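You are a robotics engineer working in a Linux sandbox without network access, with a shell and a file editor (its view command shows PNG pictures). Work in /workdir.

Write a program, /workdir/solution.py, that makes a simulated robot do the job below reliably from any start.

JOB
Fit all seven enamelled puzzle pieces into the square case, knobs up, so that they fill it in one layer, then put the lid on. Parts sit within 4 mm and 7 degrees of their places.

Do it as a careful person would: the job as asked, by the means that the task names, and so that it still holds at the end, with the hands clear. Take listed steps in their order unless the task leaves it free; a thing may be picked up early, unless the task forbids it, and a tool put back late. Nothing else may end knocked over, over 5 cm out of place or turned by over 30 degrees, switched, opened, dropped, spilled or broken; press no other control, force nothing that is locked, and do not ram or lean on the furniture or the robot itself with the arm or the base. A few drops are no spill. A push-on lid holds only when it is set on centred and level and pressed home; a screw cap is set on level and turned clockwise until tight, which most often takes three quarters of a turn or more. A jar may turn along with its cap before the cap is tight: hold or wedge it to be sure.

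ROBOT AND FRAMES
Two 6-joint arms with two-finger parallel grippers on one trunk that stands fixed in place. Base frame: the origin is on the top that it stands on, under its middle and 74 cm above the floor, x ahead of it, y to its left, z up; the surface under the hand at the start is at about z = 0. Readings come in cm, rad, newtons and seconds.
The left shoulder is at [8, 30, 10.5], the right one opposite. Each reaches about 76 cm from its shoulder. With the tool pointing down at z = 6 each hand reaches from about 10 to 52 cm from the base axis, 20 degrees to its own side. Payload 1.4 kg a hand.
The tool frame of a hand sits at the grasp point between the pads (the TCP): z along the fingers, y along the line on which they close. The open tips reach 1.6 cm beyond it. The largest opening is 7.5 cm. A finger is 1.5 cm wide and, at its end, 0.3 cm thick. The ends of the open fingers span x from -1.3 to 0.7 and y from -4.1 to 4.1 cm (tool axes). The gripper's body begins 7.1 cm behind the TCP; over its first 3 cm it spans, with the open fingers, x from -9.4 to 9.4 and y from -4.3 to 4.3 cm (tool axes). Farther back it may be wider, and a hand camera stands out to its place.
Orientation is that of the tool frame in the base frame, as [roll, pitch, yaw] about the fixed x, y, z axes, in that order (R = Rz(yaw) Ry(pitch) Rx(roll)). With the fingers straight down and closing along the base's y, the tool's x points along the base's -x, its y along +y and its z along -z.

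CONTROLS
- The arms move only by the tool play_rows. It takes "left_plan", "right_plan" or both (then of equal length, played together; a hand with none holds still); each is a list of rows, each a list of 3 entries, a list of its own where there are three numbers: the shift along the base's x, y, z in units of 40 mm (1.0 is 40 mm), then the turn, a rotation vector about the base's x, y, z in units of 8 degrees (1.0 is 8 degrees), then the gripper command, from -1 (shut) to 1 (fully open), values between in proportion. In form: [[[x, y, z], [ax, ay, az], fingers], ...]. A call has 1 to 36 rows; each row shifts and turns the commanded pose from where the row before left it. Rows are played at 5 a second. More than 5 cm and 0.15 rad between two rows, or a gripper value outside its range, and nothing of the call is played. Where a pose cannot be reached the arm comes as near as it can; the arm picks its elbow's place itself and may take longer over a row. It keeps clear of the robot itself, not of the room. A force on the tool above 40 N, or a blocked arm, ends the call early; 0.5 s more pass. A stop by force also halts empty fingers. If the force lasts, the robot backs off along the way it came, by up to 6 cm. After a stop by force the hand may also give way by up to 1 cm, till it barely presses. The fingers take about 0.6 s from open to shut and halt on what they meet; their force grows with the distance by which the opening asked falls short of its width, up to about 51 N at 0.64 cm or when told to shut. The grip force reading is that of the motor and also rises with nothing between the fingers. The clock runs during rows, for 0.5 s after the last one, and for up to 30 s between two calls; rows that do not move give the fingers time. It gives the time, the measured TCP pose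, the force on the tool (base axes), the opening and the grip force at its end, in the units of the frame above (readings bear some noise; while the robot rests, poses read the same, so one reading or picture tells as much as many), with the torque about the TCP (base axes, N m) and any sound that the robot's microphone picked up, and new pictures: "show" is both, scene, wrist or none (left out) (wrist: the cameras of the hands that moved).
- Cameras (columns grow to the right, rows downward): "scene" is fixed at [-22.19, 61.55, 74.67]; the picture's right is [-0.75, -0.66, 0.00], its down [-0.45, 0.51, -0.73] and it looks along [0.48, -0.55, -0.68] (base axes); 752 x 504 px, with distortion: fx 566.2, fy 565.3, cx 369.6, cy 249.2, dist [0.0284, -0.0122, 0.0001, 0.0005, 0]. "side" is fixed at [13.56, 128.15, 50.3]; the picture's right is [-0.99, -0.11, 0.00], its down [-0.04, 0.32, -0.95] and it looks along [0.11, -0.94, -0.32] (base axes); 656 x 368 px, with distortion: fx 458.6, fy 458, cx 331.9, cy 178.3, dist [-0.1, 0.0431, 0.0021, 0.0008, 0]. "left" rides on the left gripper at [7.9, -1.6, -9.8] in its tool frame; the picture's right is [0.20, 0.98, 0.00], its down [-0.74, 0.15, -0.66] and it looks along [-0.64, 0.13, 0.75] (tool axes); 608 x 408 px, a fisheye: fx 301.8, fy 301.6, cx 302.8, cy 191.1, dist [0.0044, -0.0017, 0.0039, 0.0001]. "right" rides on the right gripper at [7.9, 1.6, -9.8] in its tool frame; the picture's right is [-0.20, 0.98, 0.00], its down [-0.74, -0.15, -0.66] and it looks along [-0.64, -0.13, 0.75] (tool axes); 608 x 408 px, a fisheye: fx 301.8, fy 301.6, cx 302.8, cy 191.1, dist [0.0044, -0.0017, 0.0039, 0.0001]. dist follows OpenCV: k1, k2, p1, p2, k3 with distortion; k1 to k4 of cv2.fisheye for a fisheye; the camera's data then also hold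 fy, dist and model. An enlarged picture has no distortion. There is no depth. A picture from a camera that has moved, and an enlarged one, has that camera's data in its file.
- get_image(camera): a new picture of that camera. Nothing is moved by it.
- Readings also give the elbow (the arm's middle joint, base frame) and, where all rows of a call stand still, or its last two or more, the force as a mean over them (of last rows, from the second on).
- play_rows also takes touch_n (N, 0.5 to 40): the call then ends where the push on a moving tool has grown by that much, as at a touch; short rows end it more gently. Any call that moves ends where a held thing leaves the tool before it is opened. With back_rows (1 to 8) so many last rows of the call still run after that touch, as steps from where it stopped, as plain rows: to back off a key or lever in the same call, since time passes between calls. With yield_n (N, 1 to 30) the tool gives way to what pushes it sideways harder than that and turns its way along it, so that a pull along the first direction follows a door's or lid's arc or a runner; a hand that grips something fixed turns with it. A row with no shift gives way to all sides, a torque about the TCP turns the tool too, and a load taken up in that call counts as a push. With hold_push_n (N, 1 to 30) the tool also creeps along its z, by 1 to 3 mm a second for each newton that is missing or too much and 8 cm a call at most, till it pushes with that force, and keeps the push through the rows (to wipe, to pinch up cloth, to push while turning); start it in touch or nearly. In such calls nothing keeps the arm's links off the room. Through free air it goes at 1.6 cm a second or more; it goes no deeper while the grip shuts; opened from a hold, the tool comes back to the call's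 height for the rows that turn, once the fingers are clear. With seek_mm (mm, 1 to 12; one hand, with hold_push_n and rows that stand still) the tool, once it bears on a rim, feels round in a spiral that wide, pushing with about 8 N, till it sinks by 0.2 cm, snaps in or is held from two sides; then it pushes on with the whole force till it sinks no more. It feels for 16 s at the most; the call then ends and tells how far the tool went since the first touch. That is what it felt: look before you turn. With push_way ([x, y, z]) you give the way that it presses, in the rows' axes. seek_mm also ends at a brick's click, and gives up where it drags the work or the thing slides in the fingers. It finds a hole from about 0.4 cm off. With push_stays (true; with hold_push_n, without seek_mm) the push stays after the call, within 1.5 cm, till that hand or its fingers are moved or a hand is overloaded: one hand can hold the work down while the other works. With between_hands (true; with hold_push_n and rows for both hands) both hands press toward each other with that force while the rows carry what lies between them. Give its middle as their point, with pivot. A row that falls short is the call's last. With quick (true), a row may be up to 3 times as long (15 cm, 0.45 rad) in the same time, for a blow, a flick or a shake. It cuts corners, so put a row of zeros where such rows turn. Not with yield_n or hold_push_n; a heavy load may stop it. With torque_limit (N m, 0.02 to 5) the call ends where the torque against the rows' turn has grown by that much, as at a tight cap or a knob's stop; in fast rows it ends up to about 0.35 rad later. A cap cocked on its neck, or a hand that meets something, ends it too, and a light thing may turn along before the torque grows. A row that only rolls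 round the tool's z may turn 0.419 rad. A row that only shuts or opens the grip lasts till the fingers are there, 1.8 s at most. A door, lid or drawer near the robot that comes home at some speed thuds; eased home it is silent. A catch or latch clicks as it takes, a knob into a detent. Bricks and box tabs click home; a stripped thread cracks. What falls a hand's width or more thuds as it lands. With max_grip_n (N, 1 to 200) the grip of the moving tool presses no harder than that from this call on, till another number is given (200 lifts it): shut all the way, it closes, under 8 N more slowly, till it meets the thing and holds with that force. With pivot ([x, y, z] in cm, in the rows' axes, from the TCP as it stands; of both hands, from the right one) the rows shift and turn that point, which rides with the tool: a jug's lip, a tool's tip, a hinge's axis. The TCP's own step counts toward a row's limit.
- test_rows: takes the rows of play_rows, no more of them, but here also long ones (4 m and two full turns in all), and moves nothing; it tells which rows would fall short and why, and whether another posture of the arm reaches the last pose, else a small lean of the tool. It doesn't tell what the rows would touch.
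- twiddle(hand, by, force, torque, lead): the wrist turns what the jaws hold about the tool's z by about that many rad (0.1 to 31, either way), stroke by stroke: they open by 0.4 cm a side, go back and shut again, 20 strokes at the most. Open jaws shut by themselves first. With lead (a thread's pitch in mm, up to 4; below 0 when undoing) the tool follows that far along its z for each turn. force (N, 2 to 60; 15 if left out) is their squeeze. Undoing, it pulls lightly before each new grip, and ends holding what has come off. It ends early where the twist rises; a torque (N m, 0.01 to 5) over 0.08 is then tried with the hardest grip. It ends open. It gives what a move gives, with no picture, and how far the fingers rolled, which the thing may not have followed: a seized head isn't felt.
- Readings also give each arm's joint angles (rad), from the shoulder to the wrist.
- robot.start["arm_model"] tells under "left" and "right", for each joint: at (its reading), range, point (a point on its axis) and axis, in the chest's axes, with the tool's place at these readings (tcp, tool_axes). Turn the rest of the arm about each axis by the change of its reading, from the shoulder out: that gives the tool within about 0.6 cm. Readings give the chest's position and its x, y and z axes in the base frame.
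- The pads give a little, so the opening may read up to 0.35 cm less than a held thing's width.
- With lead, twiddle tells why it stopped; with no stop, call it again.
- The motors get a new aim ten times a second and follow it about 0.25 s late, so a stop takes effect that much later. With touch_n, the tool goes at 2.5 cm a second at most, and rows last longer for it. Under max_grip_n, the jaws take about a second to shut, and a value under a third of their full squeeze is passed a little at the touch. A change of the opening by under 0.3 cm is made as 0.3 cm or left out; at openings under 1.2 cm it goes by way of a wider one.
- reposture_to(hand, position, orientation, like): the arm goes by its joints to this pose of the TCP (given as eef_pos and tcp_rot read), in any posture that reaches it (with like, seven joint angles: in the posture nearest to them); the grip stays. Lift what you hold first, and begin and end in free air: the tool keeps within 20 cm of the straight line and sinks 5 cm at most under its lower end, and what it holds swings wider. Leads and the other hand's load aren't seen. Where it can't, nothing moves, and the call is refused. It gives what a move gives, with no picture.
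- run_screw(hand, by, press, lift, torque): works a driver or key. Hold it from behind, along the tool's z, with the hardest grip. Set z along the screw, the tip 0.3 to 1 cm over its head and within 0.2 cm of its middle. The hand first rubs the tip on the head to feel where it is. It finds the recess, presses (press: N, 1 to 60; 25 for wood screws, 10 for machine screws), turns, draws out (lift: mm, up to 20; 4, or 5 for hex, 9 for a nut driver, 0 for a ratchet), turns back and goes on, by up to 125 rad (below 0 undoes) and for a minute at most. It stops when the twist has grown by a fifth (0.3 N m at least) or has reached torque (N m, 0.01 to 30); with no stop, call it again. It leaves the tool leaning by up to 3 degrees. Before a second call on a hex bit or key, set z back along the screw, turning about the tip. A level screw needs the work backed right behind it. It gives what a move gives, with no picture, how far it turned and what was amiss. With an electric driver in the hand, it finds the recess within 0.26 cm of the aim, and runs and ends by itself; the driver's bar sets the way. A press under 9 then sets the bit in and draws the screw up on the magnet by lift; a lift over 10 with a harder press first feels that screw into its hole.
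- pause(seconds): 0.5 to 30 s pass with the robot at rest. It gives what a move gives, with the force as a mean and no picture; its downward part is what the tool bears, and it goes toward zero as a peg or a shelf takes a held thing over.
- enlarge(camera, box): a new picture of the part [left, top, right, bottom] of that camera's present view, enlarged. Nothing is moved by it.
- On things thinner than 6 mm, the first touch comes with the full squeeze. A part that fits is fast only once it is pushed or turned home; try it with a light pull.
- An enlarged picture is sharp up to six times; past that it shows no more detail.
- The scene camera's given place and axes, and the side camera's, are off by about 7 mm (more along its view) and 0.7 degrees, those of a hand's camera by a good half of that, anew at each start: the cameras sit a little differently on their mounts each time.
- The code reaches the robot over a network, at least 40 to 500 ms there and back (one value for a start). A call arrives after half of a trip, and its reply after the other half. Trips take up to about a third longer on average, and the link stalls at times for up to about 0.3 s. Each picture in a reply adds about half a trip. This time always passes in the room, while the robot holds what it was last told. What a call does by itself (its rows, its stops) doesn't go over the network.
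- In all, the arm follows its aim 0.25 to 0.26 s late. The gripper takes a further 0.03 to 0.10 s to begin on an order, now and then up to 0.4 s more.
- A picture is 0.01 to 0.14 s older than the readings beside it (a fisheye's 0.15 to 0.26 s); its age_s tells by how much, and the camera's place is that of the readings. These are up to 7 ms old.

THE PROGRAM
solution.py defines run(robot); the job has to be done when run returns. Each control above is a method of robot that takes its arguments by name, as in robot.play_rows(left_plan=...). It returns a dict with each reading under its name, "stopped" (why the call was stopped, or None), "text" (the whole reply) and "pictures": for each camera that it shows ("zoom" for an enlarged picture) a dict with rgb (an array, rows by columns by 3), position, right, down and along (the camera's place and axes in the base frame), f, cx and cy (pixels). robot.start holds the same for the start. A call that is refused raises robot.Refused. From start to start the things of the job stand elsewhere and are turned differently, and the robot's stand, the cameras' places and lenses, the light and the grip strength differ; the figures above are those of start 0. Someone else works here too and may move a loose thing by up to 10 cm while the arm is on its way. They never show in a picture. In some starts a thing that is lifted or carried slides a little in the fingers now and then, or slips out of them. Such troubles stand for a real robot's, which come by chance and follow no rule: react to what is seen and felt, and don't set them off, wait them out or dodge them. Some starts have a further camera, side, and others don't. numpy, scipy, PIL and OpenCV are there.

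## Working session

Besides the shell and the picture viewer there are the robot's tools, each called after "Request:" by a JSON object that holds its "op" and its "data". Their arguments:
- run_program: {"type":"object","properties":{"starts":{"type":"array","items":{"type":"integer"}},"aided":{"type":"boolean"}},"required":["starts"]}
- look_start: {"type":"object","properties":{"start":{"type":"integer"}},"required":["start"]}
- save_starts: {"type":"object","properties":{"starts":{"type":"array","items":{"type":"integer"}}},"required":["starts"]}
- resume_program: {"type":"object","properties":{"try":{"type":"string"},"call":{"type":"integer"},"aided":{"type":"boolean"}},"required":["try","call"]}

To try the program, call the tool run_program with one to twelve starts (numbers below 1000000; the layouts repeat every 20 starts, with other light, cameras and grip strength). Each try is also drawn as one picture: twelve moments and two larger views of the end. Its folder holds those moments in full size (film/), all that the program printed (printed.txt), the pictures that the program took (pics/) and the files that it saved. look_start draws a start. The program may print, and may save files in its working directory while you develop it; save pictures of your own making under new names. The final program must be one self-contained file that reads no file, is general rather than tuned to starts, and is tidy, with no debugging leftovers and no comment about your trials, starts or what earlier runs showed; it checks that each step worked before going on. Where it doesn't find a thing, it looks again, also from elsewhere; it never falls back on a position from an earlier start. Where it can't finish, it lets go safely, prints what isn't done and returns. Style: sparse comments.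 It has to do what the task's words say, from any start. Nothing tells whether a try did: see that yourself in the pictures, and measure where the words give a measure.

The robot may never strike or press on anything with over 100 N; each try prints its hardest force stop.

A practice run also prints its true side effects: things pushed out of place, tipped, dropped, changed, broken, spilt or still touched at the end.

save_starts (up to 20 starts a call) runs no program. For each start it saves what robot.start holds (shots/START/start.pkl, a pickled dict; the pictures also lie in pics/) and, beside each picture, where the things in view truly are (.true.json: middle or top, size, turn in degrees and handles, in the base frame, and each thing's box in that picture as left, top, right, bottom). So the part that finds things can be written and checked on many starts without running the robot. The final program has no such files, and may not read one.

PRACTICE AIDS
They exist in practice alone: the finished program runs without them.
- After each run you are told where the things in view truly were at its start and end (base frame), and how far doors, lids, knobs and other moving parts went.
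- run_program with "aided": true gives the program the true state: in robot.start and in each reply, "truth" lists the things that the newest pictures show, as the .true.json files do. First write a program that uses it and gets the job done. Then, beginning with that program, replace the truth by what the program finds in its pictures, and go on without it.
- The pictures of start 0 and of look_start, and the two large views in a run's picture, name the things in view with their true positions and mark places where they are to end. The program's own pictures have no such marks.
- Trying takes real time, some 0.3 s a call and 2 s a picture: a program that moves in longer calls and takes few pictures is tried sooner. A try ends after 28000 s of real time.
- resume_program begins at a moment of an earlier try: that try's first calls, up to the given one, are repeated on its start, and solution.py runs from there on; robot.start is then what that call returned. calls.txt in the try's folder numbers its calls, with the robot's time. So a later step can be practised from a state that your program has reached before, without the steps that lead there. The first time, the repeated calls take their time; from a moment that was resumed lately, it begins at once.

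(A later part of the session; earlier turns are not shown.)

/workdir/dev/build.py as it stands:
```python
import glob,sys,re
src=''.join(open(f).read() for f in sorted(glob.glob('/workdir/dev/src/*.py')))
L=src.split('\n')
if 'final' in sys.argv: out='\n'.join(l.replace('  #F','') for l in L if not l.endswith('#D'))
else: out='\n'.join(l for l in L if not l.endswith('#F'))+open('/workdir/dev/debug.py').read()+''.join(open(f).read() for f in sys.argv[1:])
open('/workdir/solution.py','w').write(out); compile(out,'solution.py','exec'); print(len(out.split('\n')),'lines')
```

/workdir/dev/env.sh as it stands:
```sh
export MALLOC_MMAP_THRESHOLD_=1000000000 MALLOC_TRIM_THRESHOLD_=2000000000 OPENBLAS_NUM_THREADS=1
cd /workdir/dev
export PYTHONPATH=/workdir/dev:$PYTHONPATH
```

```bash
cd /workdir/dev; . ./env.sh; ls; cat chk.py; python build.py final; awk 'length>120' ../solution.py; grep -nE "DEBUG|pickle|open\(|#D|#F" ../solution.py; wc ../solution.py; diff final_a.py ../solution.py
```

```text
a_tmp.py
avg.py
base.py
bench.py
boot.py
build.py
casefit.py
caseposes.pkl
cbench.py
chk.py
debug.py
e1.py
e2.py
e3.py
e4.py
e5.py
e6.py
e7.py
ed.py
edge.py
env.sh
exp1.py
exp2.py
exp3.py
exp4.py
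final_a.py
fitpar.py
fitpar2.py
kin.py
kin2.py
kin3.py
kin4.py
kin5.py
layouts.py
lib.py
m1.py
mkbench.py
mkcase.py
mkobs.py
o1.pkl
o2.pkl
obs.pkl
par.pkl
poses.pkl
probe1.py
probe2.py
probe3.py
probe4.py
probe5.py
probe6.py
probe7.py
probe8.py
scale.py
scenecam.pkl
src
src_old3
src_old4
src_old5
src_old6
src_old7
src_old8
sum2.sh
sumry.py
t_body.py
t_brass.py
t_case.py
t_cc.py
t_cc2.py
t_cc3.py
t_cc4.py
t_cc5.py
t_col.py
t_cv.py
t_dark.py
t_det.py
t_drift.py
t_fing.py
t_fric.py
t_fric2.py
t_fric3.py
t_hold.py
t_hold2.py
t_ident.py
t_innov.py
t_off.py
t_pat.py
t_pat2.py
t_plan.py
t_plan2.py
t_post.py
t_q.py
t_refit.py
t_rim.py
t_rim2.py
t_scan.py
t_seat.py
t_sec.py
t_sec2.py
t_sec3.py
t_sec4.py
t_sec5.py
t_sec6.py
t_sec7.py
t_slid.py
t_slid2.py
t_tum.py
t_tum2.py
t_tum3.py
t_tum4.py
t_tum5.py
t_tum6.py
t_v.py
tex_large.png
tex_lid.png
tex_medium.png
tex_slanted.png
tex_small.png
tex_square.png
vis0.py
from lib import *
ORDER=[LARGE,LARGE,MEDIUM,SQUARE,SLANTED,SMALL,SMALL]
def mid(m): return np.r_[(m.outline.min(0)+m.outline.max(0))/2,0]
for line in sys.stdin:
    if not line.strip(): continue
    v=np.array(line.split(),float); s=int(v[0]); P=[flat(x,y,0,np.radians(a)) for x,y,a in v[1:].reshape(-1,3)]; C=inv(P[0])
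    def err(m,T,S):
        p=S@pose(mid(m)); per=360/m.symmetry
        return norm((T-p)[:2,3])*10, abs((np.degrees(yaw_of(inv(p)@T))+per/2)%per-per/2)
    E=min(([min((err(m,C@T,Q@S) for mm,S in SLOTS if mm is m),key=lambda e:e[0]) for m,T in zip(ORDER,P[1:8])] for Q in QUARTERS),key=lambda E:sum(e[0] for e in E))
    L=C@P[8]; E=np.array(E); print(s,E[:,0].round(1),'max %.1f mm %.0f deg; lid %.1f mm %.0f deg'%(*E.max(0),10*norm(L[:2,3]),abs((np.degrees(yaw_of(L))+45)%90-45)))
1784 lines
 1783 10516 86039 ../solution.py
938c938
<         self.tried, self.views = [], []
---
>         self.tried, self.views, self.insertions = [], [], 0
1268a1269,1270
> # How far a piece may seem off its place: at first, and when setting it in anew does not help.
> STRICT, TOLERANCE = 0.25, 0.4
1466c1468,1469
<         if free.quality < 0.3 or rise > 0.6 or norm(off[:2]) > 0.4 or off[5] > 0.1:
---
>         allowed = min(STRICT + 0.04 * (piece.insertions - 1), TOLERANCE)
>         if free.quality < 0.3 or rise > 0.6 or norm(off[:2]) > allowed or off[5] > 0.1:
1489,1490c1492,1493
<     def check_seated(self, arm, *newest):
<         """Measures the case and the pieces in it; looks closer at any that seem out of place."""
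---
>     def check_seated(self, arm, suspects):
>         """Measures the case and the pieces in it; looks closer at the suspects and any that seem out of place."""
1493c1496
<         self.inspect({piece: vote for piece, vote in votes.items() if vote < 0 or piece in newest}, 1)
---
>         self.inspect({piece: vote for piece, vote in votes.items() if vote < 0 or piece in suspects}, 1)
1499a1503,1505
>         # The fingertips leave the thing hardly any room to slide upward.
>         if (inv(thing.pose) @ found.pose)[2, 3] > 0.5:
>             found = fit(picture, alone(thing.model), Guess(thing.pose, STEADY, arm.hand))
1555,1558c1561
<         if share < 0.1:
<             self.world.doubt(piece)
<             raise Setback(f"the tumbled {piece.model.name} is not seen where it lay")
<         if 0 < len(piece.views) < 6:
---
>         if share > 0.2 and 0 < len(piece.views) < 6:
1563c1566,1567
<         piece.pose = T
---
>         if share > 0.2:
>             piece.pose = T
1624d1627
<         self.check_seated(arm)
1625a1629
>         self.check_seated(arm, seated if self.deliveries > 1 else [])
1649a1654
>         piece.insertions += 1
1651c1656
<         self.check_seated(arm, piece)
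---
>         self.check_seated(arm, [piece])
```

Request:
{"op": "run_program", "data": {"starts": [332,333,334,335,336,337,338,339,340,341,342,343]}}

```text
start 332: the program ran to its end; ended at 419 s after 330 calls; force stops 0; side effects: none; picture: runs/046_start332/film.png
truly, at the start (base frame, cm): square case middle [30.1, -9.7, 1.4], turned -89.0 degrees; large triangle middle [36.7, 14.6, 2.6], turned 36.0 degrees; large triangle middle [19.3, 23.2, 2.4], turned -15.0 degrees; medium triangle middle [47.2, 0.8, 2.6], turned -88.0 degrees; square block middle [39.4, 28.4, 2.6], turned 35.0 degrees; slanted block middle [24.2, 7.3, 2.6], turned -88.0 degrees; small triangle middle [27.1, -36.8, 2.5], turned -43.0 degrees; small triangle middle [20.1, -51.8, 1.7], turned 65.0 degrees; enamelled lid middle [47.3, -32.8, 3.5], turned -78.0 degrees; lid board middle [42.5, -39.6, 0.5], turned -76.0 degrees; puzzle board middle [35.5, 15.0, 0.5], turned -90.0 degrees
truly, at the end (base frame, cm): square case middle [30.1, -9.7, 1.4], turned -89.0 degrees; large triangle middle [26.4, -9.8, 2.6], turned -89.0 degrees; large triangle middle [29.8, -6.0, 2.6], turned -180.0 degrees; medium triangle middle [35.6, -15.0, 2.6], turned -134.0 degrees; square block middle [30.3, -13.3, 2.6], turned -179.0 degrees; slanted block middle [35.4, -7.6, 2.6], turned -89.0 degrees; small triangle middle [26.5, -15.2, 2.6], turned 2.0 degrees; small triangle middle [32.0, -9.6, 2.6], turned 92.0 degrees; enamelled lid middle [30.1, -9.6, 4.7], turned 1.0 degrees
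Done: all pieces are in the case and the lid is on.

start 333: the program ran to its end; ended at 445 s after 341 calls; force stops 0; side effects: none; picture: runs/046_start333/film.png
truly, at the start (base frame, cm): square case middle [31.0, -6.3, 1.4], turned -3.0 degrees; large triangle middle [39.5, 19.5, 2.6], turned 38.0 degrees; large triangle middle [23.3, 30.3, 2.6], turned 62.0 degrees; medium triangle middle [46.9, 9.8, 2.6], turned 0.0 degrees; square block middle [39.6, 35.5, 2.3], turned -100.0 degrees; slanted block middle [27.3, 11.8, 2.6], turned -86.0 degrees; small triangle middle [28.6, -30.4, 2.6], turned -88.0 degrees; small triangle middle [25.3, -41.5, 2.5], turned -10.0 degrees; enamelled lid middle [42.0, -39.3, 3.5], turned 81.0 degrees; lid board middle [39.5, -36.0, 0.5], turned -88.0 degrees; puzzle board middle [38.3, 19.9, 0.5], turned -88.0 degrees
truly, at the end (base frame, cm): square case middle [31.0, -6.3, 1.4], turned -3.0 degrees; large triangle middle [31.0, -9.9, 2.6], turned -2.0 degrees; large triangle middle [34.7, -6.5, 2.6], turned 87.0 degrees; medium triangle middle [25.9, -0.7, 2.6], turned 42.0 degrees; square block middle [31.2, -2.7, 2.6], turned 177.0 degrees; slanted block middle [25.6, -7.8, 2.6], turned 88.0 degrees; small triangle middle [35.1, -1.1, 2.6], turned 178.0 degrees; small triangle middle [29.3, -6.3, 2.6], turned -92.0 degrees; enamelled lid middle [31.1, -6.3, 4.7], turned 177.0 degrees
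Done: all pieces are in the case and the lid is on.

start 334: the program ran to its end; ended at 596 s after 385 calls; force stops 0; side effects: none; picture: runs/046_start334/film.png
truly, at the start (base frame, cm): square case middle [23.2, -5.5, 1.4], turned -1.0 degrees; large triangle middle [39.8, 21.3, 2.6], turned -13.0 degrees; large triangle middle [18.5, 38.8, 2.0], turned 81.0 degrees; medium triangle middle [43.4, 8.8, 2.6], turned 91.0 degrees; square block middle [36.9, 32.8, 2.6], turned -11.0 degrees; slanted block middle [19.2, 12.3, 2.6], turned -88.0 degrees; small triangle middle [23.8, -30.0, 2.6], turned 63.0 degrees; small triangle middle [25.9, -42.3, 2.6], turned 95.0 degrees; enamelled lid middle [42.4, -27.5, 3.5], turned -86.0 degrees; lid board middle [32.9, -32.4, 0.5], turned -84.0 degrees; puzzle board middle [30.5, 20.0, 0.5], turned -90.0 degrees
truly, at the end (base frame, cm): square case middle [23.2, -5.5, 1.4], turned -1.0 degrees; large triangle middle [19.7, -5.3, 2.6], turned -91.0 degrees; large triangle middle [23.2, -9.1, 2.6], turned -2.0 degrees; medium triangle middle [28.8, -0.2, 2.6], turned -47.0 degrees; square block middle [26.8, -5.5, 2.6], turned -92.0 degrees; slanted block middle [21.6, 0.0, 2.6], turned 178.0 degrees; small triangle middle [28.6, -9.2, 2.6], turned 88.0 degrees; small triangle middle [23.3, -3.6, 2.6], turned 178.0 degrees; enamelled lid middle [23.2, -5.4, 4.7], turned -92.0 degrees
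Setback: the slanted piece is not seen in its slot.
Done: all pieces are in the case and the lid is on.

start 335: the program ran to its end; ended at 651 s after 384 calls; force stops 0; side effects: none; picture: runs/046_start335/film.png
truly, at the start (base frame, cm): square case middle [31.8, -20.8, 1.4], turned -89.0 degrees; large triangle middle [44.5, 8.9, 2.6], turned -173.0 degrees; large triangle middle [23.8, 21.6, 2.2], turned -61.0 degrees; medium triangle middle [41.8, -2.4, 2.6], turned -22.0 degrees; square block middle [45.2, 20.2, 2.3], turned -73.0 degrees; slanted block middle [24.2, -2.7, 2.6], turned -88.0 degrees; small triangle middle [9.9, -49.2, 1.7], turned -157.0 degrees; small triangle middle [26.7, -50.6, 2.6], turned -54.0 degrees; enamelled lid middle [49.8, -57.0, 3.3], turned -170.0 degrees; lid board middle [38.8, -50.9, 0.5], turned -84.0 degrees; puzzle board middle [35.5, 5.0, 0.5], turned -90.0 degrees
truly, at the end (base frame, cm): square case middle [31.8, -20.8, 1.4], turned -89.0 degrees; large triangle middle [35.4, -20.7, 2.6], turned 90.0 degrees; large triangle middle [31.7, -24.4, 2.6], turned 0.0 degrees; medium triangle middle [26.2, -15.4, 2.6], turned 45.0 degrees; square block middle [31.8, -17.2, 2.6], turned 0.0 degrees; slanted block middle [26.3, -22.6, 2.6], turned -89.0 degrees; small triangle middle [29.9, -20.7, 2.6], turned -89.0 degrees; small triangle middle [35.3, -15.3, 2.6], turned -180.0 degrees; enamelled lid middle [31.7, -20.8, 4.7], turned 1.0 degrees
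Done: all pieces are in the case and the lid is on.

start 336: the program ran to its end; ended at 440 s after 334 calls; force stops 0; side effects: none; picture: runs/046_start336/film.png
truly, at the start (base frame, cm): square case middle [30.7, -11.0, 1.4], turned -92.0 degrees; large triangle middle [38.9, 13.2, 2.6], turned -122.0 degrees; large triangle middle [15.3, 13.1, 1.7], turned 75.0 degrees; medium triangle middle [47.7, 1.6, 2.6], turned -177.0 degrees; square block middle [50.9, 18.8, 2.6], turned -178.0 degrees; slanted block middle [28.6, 5.9, 2.6], turned -86.0 degrees; small triangle middle [25.9, -33.0, 2.6], turned 147.0 degrees; small triangle middle [23.4, -50.4, 2.5], turned 174.0 degrees; enamelled lid middle [50.9, -46.4, 3.4], turned 33.0 degrees; lid board middle [39.3, -39.5, 0.5], turned -97.0 degrees; puzzle board middle [39.6, 13.9, 0.5], turned -88.0 degrees
truly, at the end (base frame, cm): square case middle [30.7, -11.0, 1.4], turned -92.0 degrees; large triangle middle [30.7, -14.7, 2.6], turned -2.0 degrees; large triangle middle [27.1, -11.0, 2.6], turned -91.0 degrees; medium triangle middle [36.4, -5.7, 2.6], turned -46.0 degrees; square block middle [34.5, -11.3, 2.6], turned 178.0 degrees; slanted block middle [29.1, -5.5, 2.6], turned 179.0 degrees; small triangle middle [36.1, -15.0, 2.6], turned 88.0 degrees; small triangle middle [30.9, -9.3, 2.6], turned 178.0 degrees; enamelled lid middle [30.7, -11.0, 4.7], turned 88.0 degrees
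Setback: the square is not seen where it lay.
Done: all pieces are in the case and the lid is on.

start 337: the program ran to its end; ended at 471 s after 341 calls; force stops 0; side effects: none; picture: runs/046_start337/film.png
truly, at the start (base frame, cm): square case middle [33.5, -10.5, 1.4], turned -90.0 degrees; large triangle middle [37.4, 15.3, 2.6], turned 27.0 degrees; large triangle middle [32.0, 33.6, 2.3], turned -103.0 degrees; medium triangle middle [42.7, 4.4, 2.6], turned -11.0 degrees; square block middle [50.4, 29.1, 2.3], turned -98.0 degrees; slanted block middle [27.9, 4.9, 2.6], turned -8.0 degrees; small triangle middle [28.0, -30.9, 2.6], turned 23.0 degrees; small triangle middle [24.4, -50.1, 2.4], turned 43.0 degrees; enamelled lid middle [44.3, -30.8, 3.5], turned 83.0 degrees; lid board middle [39.3, -37.0, 0.5], turned -99.0 degrees; puzzle board middle [36.3, 15.9, 0.5], turned -99.0 degrees
truly, at the end (base frame, cm): square case middle [33.5, -10.5, 1.4], turned -90.0 degrees; large triangle middle [33.5, -6.8, 2.6], turned 180.0 degrees; large triangle middle [37.2, -10.4, 2.6], turned 90.0 degrees; medium triangle middle [28.0, -16.0, 2.6], turned 135.0 degrees; square block middle [29.8, -10.4, 2.6], turned 180.0 degrees; slanted block middle [35.3, -16.0, 2.6], turned 0.0 degrees; small triangle middle [28.1, -6.7, 2.6], turned -90.0 degrees; small triangle middle [33.4, -12.3, 2.6], turned 0.0 degrees; enamelled lid middle [33.4, -10.5, 4.7], turned -180.0 degrees
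Done: all pieces are in the case and the lid is on.

start 338: the program ran to its end; ended at 485 s after 347 calls; force stops 0; side effects: none; picture: runs/046_start338/film.png
truly, at the start (base frame, cm): square case middle [33.5, -10.5, 1.4], turned -90.0 degrees; large triangle middle [36.7, 14.6, 2.6], turned 36.0 degrees; large triangle middle [25.7, 28.6, 2.6], turned -18.0 degrees; medium triangle middle [41.6, 2.1, 2.6], turned -2.0 degrees; square block middle [51.2, 25.8, 2.3], turned -23.0 degrees; slanted block middle [24.2, 7.3, 2.6], turned -88.0 degrees; small triangle middle [26.7, -30.9, 2.6], turned 10.0 degrees; small triangle middle [28.2, -41.2, 2.6], turned -31.0 degrees; enamelled lid middle [47.4, -31.6, 3.5], turned 158.0 degrees; lid board middle [36.8, -37.1, 0.5], turned -85.0 degrees; puzzle board middle [35.5, 15.0, 0.5], turned -90.0 degrees
truly, at the end (base frame, cm): square case middle [33.5, -10.5, 1.4], turned -90.0 degrees; large triangle middle [33.4, -7.0, 2.6], turned 179.0 degrees; large triangle middle [37.1, -10.7, 2.6], turned 90.0 degrees; medium triangle middle [28.0, -15.9, 2.6], turned 135.0 degrees; square block middle [29.8, -10.6, 2.6], turned 0.0 degrees; slanted block middle [35.1, -15.9, 2.6], turned 0.0 degrees; small triangle middle [28.0, -7.0, 2.6], turned -90.0 degrees; small triangle middle [33.5, -12.4, 2.6], turned 0.0 degrees; enamelled lid middle [33.5, -10.5, 4.7], turned 180.0 degrees
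Done: all pieces are in the case and the lid is on.

start 339: the program ran to its end; ended at 543 s after 332 calls; force stops 0; side effects: none; picture: runs/046_start339/film.png
truly, at the start (base frame, cm): square case middle [25.8, -5.5, 1.4], turned 167.0 degrees; large triangle middle [38.0, 20.4, 2.6], turned 40.0 degrees; large triangle middle [27.0, 36.7, 2.2], turned -153.0 degrees; medium triangle middle [45.4, 5.9, 2.2], turned -142.0 degrees; square block middle [49.6, 24.9, 2.6], turned -3.0 degrees; slanted block middle [25.9, 12.3, 2.6], turned -84.0 degrees; small triangle middle [31.2, -35.1, 2.6], turned -85.0 degrees; small triangle middle [26.2, -43.6, 2.6], turned 113.0 degrees; enamelled lid middle [49.8, -40.0, 3.5], turned 110.0 degrees; lid board middle [37.4, -33.7, 0.5], turned -97.0 degrees; puzzle board middle [36.7, 20.8, 0.5], turned -86.0 degrees
truly, at the end (base frame, cm): square case middle [25.8, -5.5, 1.4], turned 167.0 degrees; large triangle middle [22.2, -4.6, 2.6], turned -103.0 degrees; large triangle middle [26.5, -1.9, 2.6], turned 167.0 degrees; medium triangle middle [29.9, -12.1, 2.6], turned -148.0 degrees; square block middle [25.0, -9.1, 2.6], turned -13.0 degrees; slanted block middle [31.4, -4.8, 2.6], turned -103.0 degrees; small triangle middle [21.1, -10.1, 2.6], turned -13.0 degrees; small triangle middle [27.4, -5.8, 2.6], turned 78.0 degrees; enamelled lid middle [25.8, -5.5, 4.7], turned 167.0 degrees
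Setback: the slanted piece is not seen where it lay.
Done: all pieces are in the case and the lid is on.

start 340: the program ran to its end; ended at 456 s after 333 calls; force stops 0; side effects: none; picture: runs/046_start340/film.png
truly, at the start (base frame, cm): square case middle [38.4, -1.8, 1.4], turned 90.0 degrees; large triangle middle [36.7, 24.6, 2.6], turned 36.0 degrees; large triangle middle [24.4, 39.8, 2.5], turned 153.0 degrees; medium triangle middle [51.9, 20.9, 2.1], turned -106.0 degrees; square block middle [47.1, 40.2, 2.3], turned 138.0 degrees; slanted block middle [24.2, 17.3, 2.6], turned -88.0 degrees; small triangle middle [25.7, -41.3, 2.6], turned -140.0 degrees; small triangle middle [32.0, -23.9, 2.6], turned -58.0 degrees; enamelled lid middle [47.3, -27.3, 3.5], turned -19.0 degrees; puzzle board middle [35.5, 25.0, 0.5], turned -90.0 degrees; lid board middle [34.4, -27.4, 0.5], turned -89.0 degrees
truly, at the end (base frame, cm): square case middle [38.4, -1.8, 1.4], turned 90.0 degrees; large triangle middle [38.4, -5.4, 2.6], turned 0.0 degrees; large triangle middle [34.8, -1.6, 2.6], turned -89.0 degrees; medium triangle middle [43.8, 3.7, 2.6], turned -45.0 degrees; square block middle [42.1, -1.8, 2.6], turned 90.0 degrees; slanted block middle [36.6, 3.7, 2.6], turned -180.0 degrees; small triangle middle [44.0, -5.5, 2.6], turned 90.0 degrees; small triangle middle [38.4, 0.2, 2.6], turned 180.0 degrees; enamelled lid middle [38.4, -1.7, 4.7], turned 0.0 degrees
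Done: all pieces are in the case and the lid is on.

start 341: the program ran to its end; ended at 453 s after 348 calls; force stops 0; side effects: none; picture: runs/046_start341/film.png
truly, at the start (base frame, cm): square case middle [31.5, -0.8, 1.4], turned -98.0 degrees; large triangle middle [38.1, 25.1, 2.6], turned 32.0 degrees; large triangle middle [21.5, 34.7, 2.3], turned 86.0 degrees; medium triangle middle [50.2, 10.7, 2.5], turned 164.0 degrees; square block middle [50.1, 30.8, 2.6], turned -7.0 degrees; slanted block middle [32.1, 13.7, 2.6], turned -6.0 degrees; small triangle middle [32.8, -21.9, 2.6], turned 23.0 degrees; small triangle middle [31.0, -32.1, 2.6], turned 124.0 degrees; enamelled lid middle [49.1, -21.5, 3.5], turned -173.0 degrees; puzzle board middle [36.8, 25.6, 0.5], turned -94.0 degrees; lid board middle [35.5, -26.0, 0.5], turned -90.0 degrees
truly, at the end (base frame, cm): square case middle [31.5, -0.8, 1.4], turned -98.0 degrees; large triangle middle [27.9, -0.2, 2.6], turned -98.0 degrees; large triangle middle [30.9, -4.3, 2.6], turned -8.0 degrees; medium triangle middle [37.7, 3.9, 2.6], turned -52.0 degrees; square block middle [35.2, -1.2, 2.6], turned -98.0 degrees; slanted block middle [30.3, 4.9, 2.6], turned -8.0 degrees; small triangle middle [31.8, 1.1, 2.6], turned 172.0 degrees; small triangle middle [36.3, -5.1, 2.6], turned 82.0 degrees; enamelled lid middle [31.5, -0.7, 4.7], turned -98.0 degrees
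Done: all pieces are in the case and the lid is on.

start 342: the program ran to its end; ended at 438 s after 325 calls; force stops 0; side effects: none; picture: runs/046_start342/film.png
truly, at the start (base frame, cm): square case middle [30.1, -9.6, 1.4], turned -88.0 degrees; large triangle middle [36.7, 14.6, 2.6], turned 36.0 degrees; large triangle middle [24.8, 27.8, 2.6], turned -6.0 degrees; medium triangle middle [43.7, 4.6, 2.6], turned -2.0 degrees; square block middle [49.5, 30.2, 2.3], turned -35.0 degrees; slanted block middle [24.2, 7.3, 2.6], turned -88.0 degrees; small triangle middle [24.4, -30.1, 2.6], turned 28.0 degrees; small triangle middle [13.0, -40.5, 1.7], turned -64.0 degrees; enamelled lid middle [44.8, -40.5, 3.5], turned 152.0 degrees; lid board middle [38.0, -34.2, 0.5], turned -92.0 degrees; puzzle board middle [35.5, 15.0, 0.5], turned -90.0 degrees
truly, at the end (base frame, cm): square case middle [30.1, -9.6, 1.4], turned -88.0 degrees; large triangle middle [30.3, -13.3, 2.6], turned 2.0 degrees; large triangle middle [33.7, -9.6, 2.6], turned 92.0 degrees; medium triangle middle [24.5, -4.4, 2.6], turned 47.0 degrees; square block middle [29.9, -6.2, 2.6], turned -88.0 degrees; slanted block middle [24.7, -11.8, 2.6], turned 93.0 degrees; small triangle middle [33.4, -4.0, 2.6], turned -177.0 degrees; small triangle middle [28.2, -9.9, 2.6], turned -87.0 degrees; enamelled lid middle [30.1, -9.6, 4.7], turned -178.0 degrees
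Done: all pieces are in the case and the lid is on.

start 343: the program ran to its end; ended at 477 s after 345 calls; force stops 0; side effects: none; picture: runs/046_start343/film.png
truly, at the start (base frame, cm): square case middle [32.1, -1.8, 1.4], turned -88.0 degrees; large triangle middle [37.8, 24.5, 2.6], turned 38.0 degrees; large triangle middle [27.4, 40.8, 2.3], turned 151.0 degrees; medium triangle middle [45.1, 14.8, 2.6], turned 0.0 degrees; square block middle [46.2, 35.6, 2.6], turned -134.0 degrees; slanted block middle [25.5, 16.7, 2.6], turned -86.0 degrees; small triangle middle [22.4, -22.0, 2.6], turned 77.0 degrees; small triangle middle [23.2, -39.9, 2.6], turned -163.0 degrees; enamelled lid middle [41.3, -32.2, 3.5], turned 7.0 degrees; puzzle board middle [36.5, 24.9, 0.5], turned -88.0 degrees; lid board middle [33.1, -27.5, 0.5], turned -83.0 degrees
truly, at the end (base frame, cm): square case middle [32.1, -1.8, 1.4], turned -88.0 degrees; large triangle middle [28.5, -1.9, 2.6], turned -88.0 degrees; large triangle middle [32.3, -5.4, 2.6], turned 2.0 degrees; medium triangle middle [37.3, 3.8, 2.6], turned -43.0 degrees; square block middle [35.7, -1.7, 2.6], turned -178.0 degrees; slanted block middle [30.2, 3.6, 2.6], turned -178.0 degrees; small triangle middle [37.7, -5.3, 2.6], turned 92.0 degrees; small triangle middle [32.1, 0.0, 2.6], turned -179.0 degrees; enamelled lid middle [32.1, -1.8, 4.7], turned -88.0 degrees
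Setback: the large triangle is not seen where it lay.
Done: all pieces are in the case and the lid is on.
```

```bash
cd /workdir/dev; . ./env.sh; cat > /tmp/e46.txt <<'E'
332 30.1 -9.7 -89  26.4 -9.8 -89  29.8 -6.0 -180  35.6 -15.0 -134  30.3 -13.3 -179  35.4 -7.6 -89  26.5 -15.2 2  32.0 -9.6 92  30.1 -9.6 1
333 31.0 -6.3 -3  31.0 -9.9 -2  34.7 -6.5 87  25.9 -0.7 42  31.2 -2.7 177  25.6 -7.8 88  35.1 -1.1 178  29.3 -6.3 -92  31.1 -6.3 177
334 23.2 -5.5 -1  19.7 -5.3 -91  23.2 -9.1 -2  28.8 -0.2 -47  26.8 -5.5 -92  21.6 0.0 178  28.6 -9.2 88  23.3 -3.6 178  23.2 -5.4 -92
335 31.8 -20.8 -89  35.4 -20.7 90  31.7 -24.4 0  26.2 -15.4 45  31.8 -17.2 0  26.3 -22.6 -89  29.9 -20.7 -89  35.3 -15.3 -180  31.7 -20.8 1
336 30.7 -11.0 -92  30.7 -14.7 -2  27.1 -11.0 -91  36.4 -5.7 -46  34.5 -11.3 178  29.1 -5.5 179  36.1 -15.0 88  30.9 -9.3 178  30.7 -11.0 88
337 33.5 -10.5 -90  33.5 -6.8 180  37.2 -10.4 90  28.0 -16.0 135  29.8 -10.4 180  35.3 -16.0 0  28.1 -6.7 -90  33.4 -12.3 0  33.4 -10.5 -180
338 33.5 -10.5 -90  33.4 -7.0 179  37.1 -10.7 90  28.0 -15.9 135  29.8 -10.6 0  35.1 -15.9 0  28.0 -7.0 -90  33.5 -12.4 0  33.5 -10.5 180
339 25.8 -5.5 167  22.2 -4.6 -103  26.5 -1.9 167  29.9 -12.1 -148  25.0 -9.1 -13  31.4 -4.8 -103  21.1 -10.1 -13  27.4 -5.8 78  25.8 -5.5 167
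340 38.4 -1.8 90  38.4 -5.4 0  34.8 -1.6 -89  43.8 3.7 -45  42.1 -1.8 90  36.6 3.7 -180  44.0 -5.5 90  38.4 0.2 180  38.4 -1.7 0
341 31.5 -0.8 -98  27.9 -0.2 -98  30.9 -4.3 -8  37.7 3.9 -52  35.2 -1.2 -98  30.3 4.9 -8  31.8 1.1 172  36.3 -5.1 82  31.5 -0.7 -98
342 30.1 -9.6 -88  30.3 -13.3 2  33.7 -9.6 92  24.5 -4.4 47  29.9 -6.2 -88  24.7 -11.8 93  33.4 -4.0 -177  28.2 -9.9 -87  30.1 -9.6 -178
343 32.1 -1.8 -88  28.5 -1.9 -88  32.3 -5.4 2  37.3 3.8 -43  35.7 -1.7 -178  30.2 3.6 -178  37.7 -5.3 92  32.1 0.0 -179  32.1 -1.8 -88
E
python chk.py < /tmp/e46.txt
```

```text
332 [1.  2.5 0.2 1.4 2.2 1.  1.1] max 2.5 mm 1 deg; lid 1.0 mm 0 deg
333 [1.9 0.9 0.7 0.1 0.9 2.2 1.5] max 2.2 mm 1 deg; lid 1.0 mm 0 deg
334 [1.8 0.6 1.2 0.6 1.3 0.5 1.1] max 1.8 mm 1 deg; lid 1.0 mm 1 deg
335 [0.4 1.6 1.6 0.6 1.6 1.6 0.3] max 1.6 mm 1 deg; lid 1.0 mm 0 deg
336 [1.5 1.3 1.6 2.7 0.4 2.4 1.8] max 2.7 mm 1 deg; lid 0.0 mm 0 deg
337 [0.9 1.3 1.5 1.4 1.  2.  1. ] max 2.0 mm 0 deg; lid 1.0 mm 0 deg
338 [1.5 2.  1.1 1.4 2.  1.3 0.9] max 2.0 mm 1 deg; lid 0.0 mm 0 deg
339 [1.2 1.4 1.5 0.9 1.7 1.4 2. ] max 2.0 mm 1 deg; lid 0.0 mm 0 deg
340 [0.1 2.  1.1 1.  1.  2.1 1.9] max 2.1 mm 1 deg; lid 1.0 mm 0 deg
341 [1.  1.2 1.6 1.7 2.  1.2 0.6] max 2.0 mm 1 deg; lid 1.0 mm 0 deg
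342 [1.2 1.3 0.2 2.1 2.2 1.3 2.5] max 2.5 mm 1 deg; lid 0.0 mm 0 deg
343 [0.3 0.7 0.2 0.3 1.1 1.1 0.6] max 1.1 mm 1 deg; lid 0.0 mm 0 deg
```

View /workdir/runs/046_start334/film.png

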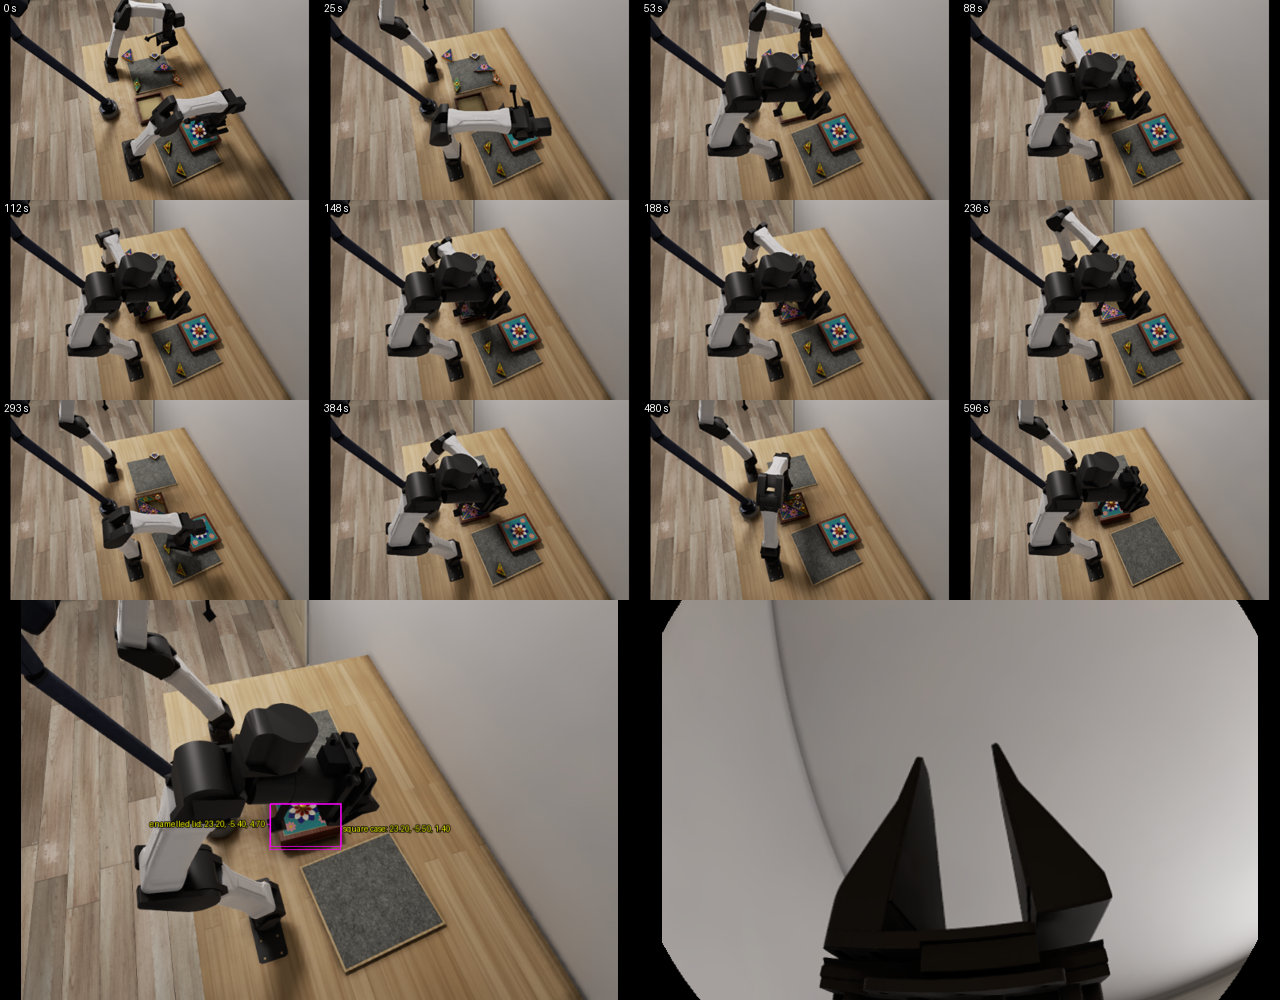

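Request:
{"op": "run_program", "data": {"starts": [344,345,346,347,348,349,350,351]}}

```text
start 344: the program ran to its end; ended at 471 s after 362 calls; force stops 0; side effects: none; picture: runs/047_start344/film.png
truly, at the start (base frame, cm): square case middle [29.8, -21.1, 1.4], turned -94.0 degrees; large triangle middle [36.5, 5.1, 2.6], turned 39.0 degrees; large triangle middle [29.0, 19.1, 2.6], turned 21.0 degrees; medium triangle middle [44.0, -4.5, 2.6], turned 1.0 degrees; square block middle [50.2, 16.3, 2.3], turned 151.0 degrees; slanted block middle [24.4, -2.9, 2.6], turned -85.0 degrees; small triangle middle [6.7, -51.2, 1.7], turned -157.0 degrees; small triangle middle [25.4, -61.3, 2.6], turned -140.0 degrees; enamelled lid middle [46.5, -57.4, 3.3], turned -86.0 degrees; lid board middle [36.7, -49.6, 0.5], turned -92.0 degrees; puzzle board middle [35.2, 5.4, 0.5], turned -87.0 degrees; large petal middle [35.3, 31.1, -33.8], turned 0.0 degrees
truly, at the end (base frame, cm): square case middle [29.8, -21.1, 1.4], turned -94.0 degrees; large triangle middle [29.5, -24.7, 2.6], turned -3.0 degrees; large triangle middle [33.4, -21.4, 2.6], turned 86.0 degrees; medium triangle middle [24.8, -15.2, 2.6], turned 41.0 degrees; square block middle [30.2, -17.6, 2.6], turned 86.0 degrees; slanted block middle [24.3, -22.6, 2.6], turned -93.0 degrees; small triangle middle [33.8, -15.8, 2.6], turned 177.0 degrees; small triangle middle [27.9, -21.1, 2.6], turned -93.0 degrees; enamelled lid middle [29.8, -21.1, 4.7], turned -3.0 degrees
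Done: all pieces are in the case and the lid is on.

start 345: the program ran to its end; ended at 658 s after 385 calls; force stops 0; side effects: none; picture: runs/047_start345/film.png
truly, at the start (base frame, cm): square case middle [43.3, 9.6, 1.4], turned -96.0 degrees; large triangle middle [37.6, 35.3, 2.6], turned 39.0 degrees; large triangle middle [23.0, 52.3, 1.7], turned -107.0 degrees; medium triangle middle [45.1, 25.7, 2.6], turned 1.0 degrees; square block middle [50.7, 44.4, 2.4], turned 80.0 degrees; slanted block middle [25.5, 27.2, 2.6], turned -85.0 degrees; small triangle middle [22.3, -14.1, 2.0], turned 162.0 degrees; small triangle middle [28.3, -31.2, 2.0], turned 86.0 degrees; enamelled lid middle [44.6, -10.8, 3.5], turned 180.0 degrees; puzzle board middle [36.3, 35.6, 0.5], turned -87.0 degrees; lid board middle [38.1, -15.7, 0.5], turned -92.0 degrees
truly, at the end (base frame, cm): square case middle [43.3, 9.6, 1.4], turned -96.0 degrees; large triangle middle [46.9, 9.2, 2.6], turned 84.0 degrees; large triangle middle [43.0, 5.9, 2.6], turned -6.0 degrees; medium triangle middle [38.5, 15.6, 2.6], turned 39.0 degrees; square block middle [43.6, 13.2, 2.6], turned 174.0 degrees; slanted block middle [37.6, 8.3, 2.6], turned -96.0 degrees; small triangle middle [47.3, 14.5, 2.6], turned 174.0 degrees; small triangle middle [41.3, 9.9, 2.6], turned -96.0 degrees; enamelled lid middle [43.3, 9.6, 4.7], turned 84.0 degrees
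Setback: the medium triangle is not in the fingers.
Setback: the small triangle is not in the fingers.
Setback: the small triangle is not seen where it lay.
Done: all pieces are in the case and the lid is on.

start 346: the program ran to its end; ended at 549 s after 324 calls; force stops 0; side effects: none; picture: runs/047_start346/film.png
truly, at the start (base frame, cm): square case middle [36.8, 4.6, 1.4], turned -165.0 degrees; large triangle middle [42.9, 30.3, 2.6], turned -13.0 degrees; large triangle middle [22.6, 42.1, 2.6], turned 104.0 degrees; medium triangle middle [39.5, 20.4, 2.6], turned -1.0 degrees; square block middle [43.9, 45.6, 2.3], turned 115.0 degrees; slanted block middle [34.1, 45.2, 2.5], turned 77.0 degrees; small triangle middle [24.7, -17.2, 2.6], turned -98.0 degrees; small triangle middle [21.0, -33.7, 2.6], turned 24.0 degrees; enamelled lid middle [43.2, -28.1, 3.5], turned -103.0 degrees; lid board middle [34.5, -24.6, 0.5], turned -98.0 degrees; puzzle board middle [35.7, 30.5, 0.5], turned -91.0 degrees
truly, at the end (base frame, cm): square case middle [36.8, 4.6, 1.4], turned -165.0 degrees; large triangle middle [35.7, 8.1, 2.6], turned -166.0 degrees; large triangle middle [40.2, 5.4, 2.6], turned 104.0 degrees; medium triangle middle [32.9, -2.1, 2.6], turned 150.0 degrees; square block middle [33.3, 3.6, 2.6], turned -165.0 degrees; slanted block middle [39.7, -0.3, 2.6], turned 15.0 degrees; small triangle middle [30.6, 6.5, 2.6], turned -76.0 degrees; small triangle middle [37.2, 2.7, 2.6], turned 15.0 degrees; enamelled lid middle [36.8, 4.6, 4.7], turned 15.0 degrees
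Setback: the large triangle is not seen where it lay.
Done: all pieces are in the case and the lid is on.

start 347: the program ran to its end; ended at 463 s after 323 calls; force stops 0; side effects: none; picture: runs/047_start347/film.png
truly, at the start (base frame, cm): square case middle [27.8, 20.3, 1.4], turned -95.0 degrees; large triangle middle [26.7, 44.6, 2.6], turned 36.0 degrees; large triangle middle [11.8, 60.8, 2.3], turned -159.0 degrees; medium triangle middle [33.7, 34.6, 2.6], turned -2.0 degrees; square block middle [40.7, 54.5, 2.3], turned 10.0 degrees; slanted block middle [14.2, 37.3, 2.6], turned -88.0 degrees; small triangle middle [20.3, -14.7, 2.6], turned 48.0 degrees; small triangle middle [0.4, -13.5, 1.7], turned 140.0 degrees; enamelled lid middle [36.9, -10.9, 3.5], turned -81.0 degrees; puzzle board middle [25.5, 45.0, 0.5], turned -90.0 degrees; lid board middle [29.6, -11.7, 0.5], turned -81.0 degrees
truly, at the end (base frame, cm): square case middle [27.8, 20.3, 1.4], turned -95.0 degrees; large triangle middle [24.1, 20.4, 2.6], turned -94.0 degrees; large triangle middle [27.5, 16.6, 2.6], turned -4.0 degrees; medium triangle middle [33.7, 24.9, 2.6], turned -50.0 degrees; square block middle [31.4, 19.8, 2.6], turned 175.0 degrees; slanted block middle [26.5, 25.6, 2.6], turned -4.0 degrees; small triangle middle [32.9, 16.1, 2.6], turned 85.0 degrees; small triangle middle [27.9, 21.8, 2.6], turned 176.0 degrees; enamelled lid middle [27.7, 20.3, 4.7], turned 85.0 degrees
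Done: all pieces are in the case and the lid is on.

start 348: the program ran to its end; ended at 549 s after 364 calls; force stops 0; side effects: none; picture: runs/047_start348/film.png
truly, at the start (base frame, cm): square case middle [36.4, 19.2, 1.4], turned 13.0 degrees; large triangle middle [39.5, 51.3, 2.6], turned 101.0 degrees; large triangle middle [23.3, 60.4, 2.3], turned -5.0 degrees; medium triangle middle [44.5, 34.2, 2.6], turned -3.0 degrees; square block middle [50.9, 58.3, 2.5], turned 115.0 degrees; slanted block middle [25.0, 37.1, 2.6], turned -89.0 degrees; small triangle middle [26.7, -12.5, 2.6], turned -163.0 degrees; small triangle middle [9.1, -12.2, 1.7], turned -147.0 degrees; enamelled lid middle [46.9, -13.6, 3.5], turned 153.0 degrees; puzzle board middle [36.4, 44.7, 0.5], turned -91.0 degrees; lid board middle [38.7, -13.0, 0.5], turned -87.0 degrees
truly, at the end (base frame, cm): square case middle [36.4, 19.2, 1.4], turned 13.0 degrees; large triangle middle [40.0, 20.0, 2.6], turned 103.0 degrees; large triangle middle [35.5, 22.8, 2.6], turned -167.0 degrees; medium triangle middle [32.3, 12.7, 2.6], turned 148.0 degrees; square block middle [32.9, 18.4, 2.6], turned 102.0 degrees; slanted block middle [39.3, 14.3, 2.6], turned -167.0 degrees; small triangle middle [30.3, 21.6, 2.6], turned -77.0 degrees; small triangle middle [36.9, 17.6, 2.6], turned 12.0 degrees; enamelled lid middle [36.4, 19.2, 4.7], turned 103.0 degrees
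Done: all pieces are in the case and the lid is on.

start 349: the program ran to its end; ended at 542 s after 320 calls; force stops 0; side effects: none; picture: runs/047_start349/film.png
truly, at the start (base frame, cm): square case middle [33.1, 18.7, 1.4], turned -92.0 degrees; large triangle middle [46.8, 43.2, 2.6], turned -176.0 degrees; large triangle middle [20.2, 60.4, 2.2], turned -29.0 degrees; medium triangle middle [44.9, 35.4, 2.6], turned 0.0 degrees; square block middle [36.7, 58.0, 2.6], turned -90.0 degrees; slanted block middle [25.3, 37.2, 2.6], turned -86.0 degrees; small triangle middle [31.7, -2.0, 2.6], turned 119.0 degrees; small triangle middle [10.4, -4.9, 1.7], turned -129.0 degrees; enamelled lid middle [45.2, -7.5, 3.5], turned -95.0 degrees; puzzle board middle [36.2, 45.4, 0.5], turned -88.0 degrees; lid board middle [37.6, -7.3, 0.5], turned -92.0 degrees
truly, at the end (base frame, cm): square case middle [33.1, 18.7, 1.4], turned -92.0 degrees; large triangle middle [33.2, 22.3, 2.6], turned 179.0 degrees; large triangle middle [29.4, 18.6, 2.6], turned -92.0 degrees; medium triangle middle [38.4, 13.1, 2.6], turned -136.0 degrees; square block middle [33.1, 14.9, 2.6], turned -1.0 degrees; slanted block middle [38.5, 20.2, 2.6], turned -91.0 degrees; small triangle middle [29.3, 13.3, 2.6], turned -2.0 degrees; small triangle middle [34.9, 18.6, 2.6], turned 88.0 degrees; enamelled lid middle [33.1, 18.6, 4.7], turned -92.0 degrees
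Setback: the square is not seen where it lay.
Done: all pieces are in the case and the lid is on.

start 350: the program ran to its end; ended at 539 s after 355 calls; force stops 0; side effects: none; picture: runs/047_start350/film.png
truly, at the start (base frame, cm): square case middle [36.6, -1.1, 1.4], turned -89.0 degrees; large triangle middle [36.9, 25.5, 2.6], turned 148.0 degrees; large triangle middle [18.6, 32.9, 2.1], turned 114.0 degrees; medium triangle middle [40.8, 13.1, 2.6], turned 175.0 degrees; square block middle [41.7, 39.8, 2.4], turned -143.0 degrees; slanted block middle [24.2, 17.3, 2.6], turned -88.0 degrees; small triangle middle [31.8, -21.2, 2.6], turned 96.0 degrees; small triangle middle [18.0, -38.1, 1.7], turned 84.0 degrees; enamelled lid middle [38.0, -38.0, 3.5], turned -21.0 degrees; lid board middle [37.5, -27.9, 0.5], turned -83.0 degrees; puzzle board middle [35.5, 25.0, 0.5], turned -90.0 degrees
truly, at the end (base frame, cm): square case middle [36.6, -1.1, 1.4], turned -89.0 degrees; large triangle middle [33.0, -1.3, 2.6], turned -90.0 degrees; large triangle middle [36.9, -4.8, 2.6], turned 0.0 degrees; medium triangle middle [42.0, 4.3, 2.6], turned -44.0 degrees; square block middle [40.3, -1.2, 2.6], turned 0.0 degrees; slanted block middle [34.8, 4.3, 2.6], turned -180.0 degrees; small triangle middle [42.2, -4.7, 2.6], turned 91.0 degrees; small triangle middle [36.6, 0.7, 2.6], turned -180.0 degrees; enamelled lid middle [36.6, -1.1, 4.7], turned 1.0 degrees
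Done: all pieces are in the case and the lid is on.

start 351: the program ran to its end; ended at 543 s after 357 calls; force stops 0; side effects: none; picture: runs/047_start351/film.png
truly, at the start (base frame, cm): square case middle [43.1, -20.1, 1.4], turned 172.0 degrees; large triangle middle [35.1, 12.7, 2.6], turned 88.0 degrees; large triangle middle [20.8, 19.0, 2.5], turned -21.0 degrees; medium triangle middle [50.7, -0.5, 2.3], turned 94.0 degrees; square block middle [50.7, 14.6, 2.4], turned 0.0 degrees; slanted block middle [24.2, -2.7, 2.6], turned -88.0 degrees; small triangle middle [21.8, -39.7, 2.6], turned 176.0 degrees; small triangle middle [8.9, -55.3, 1.7], turned -123.0 degrees; enamelled lid middle [39.1, -42.4, 3.5], turned -170.0 degrees; lid board middle [34.7, -46.7, 0.5], turned -94.0 degrees; puzzle board middle [35.5, 5.0, 0.5], turned -90.0 degrees
truly, at the end (base frame, cm): square case middle [43.1, -20.1, 1.4], turned 172.0 degrees; large triangle middle [42.7, -23.8, 2.6], turned -8.0 degrees; large triangle middle [39.4, -19.7, 2.6], turned -98.0 degrees; medium triangle middle [49.3, -15.6, 2.6], turned -53.0 degrees; square block middle [46.8, -20.6, 2.6], turned 172.0 degrees; slanted block middle [42.1, -14.7, 2.6], turned -8.0 degrees; small triangle middle [48.0, -24.4, 2.6], turned 82.0 degrees; small triangle middle [43.5, -18.4, 2.6], turned 172.0 degrees; enamelled lid middle [43.1, -20.1, 4.7], turned 172.0 degrees
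Done: all pieces are in the case and the lid is on.
```

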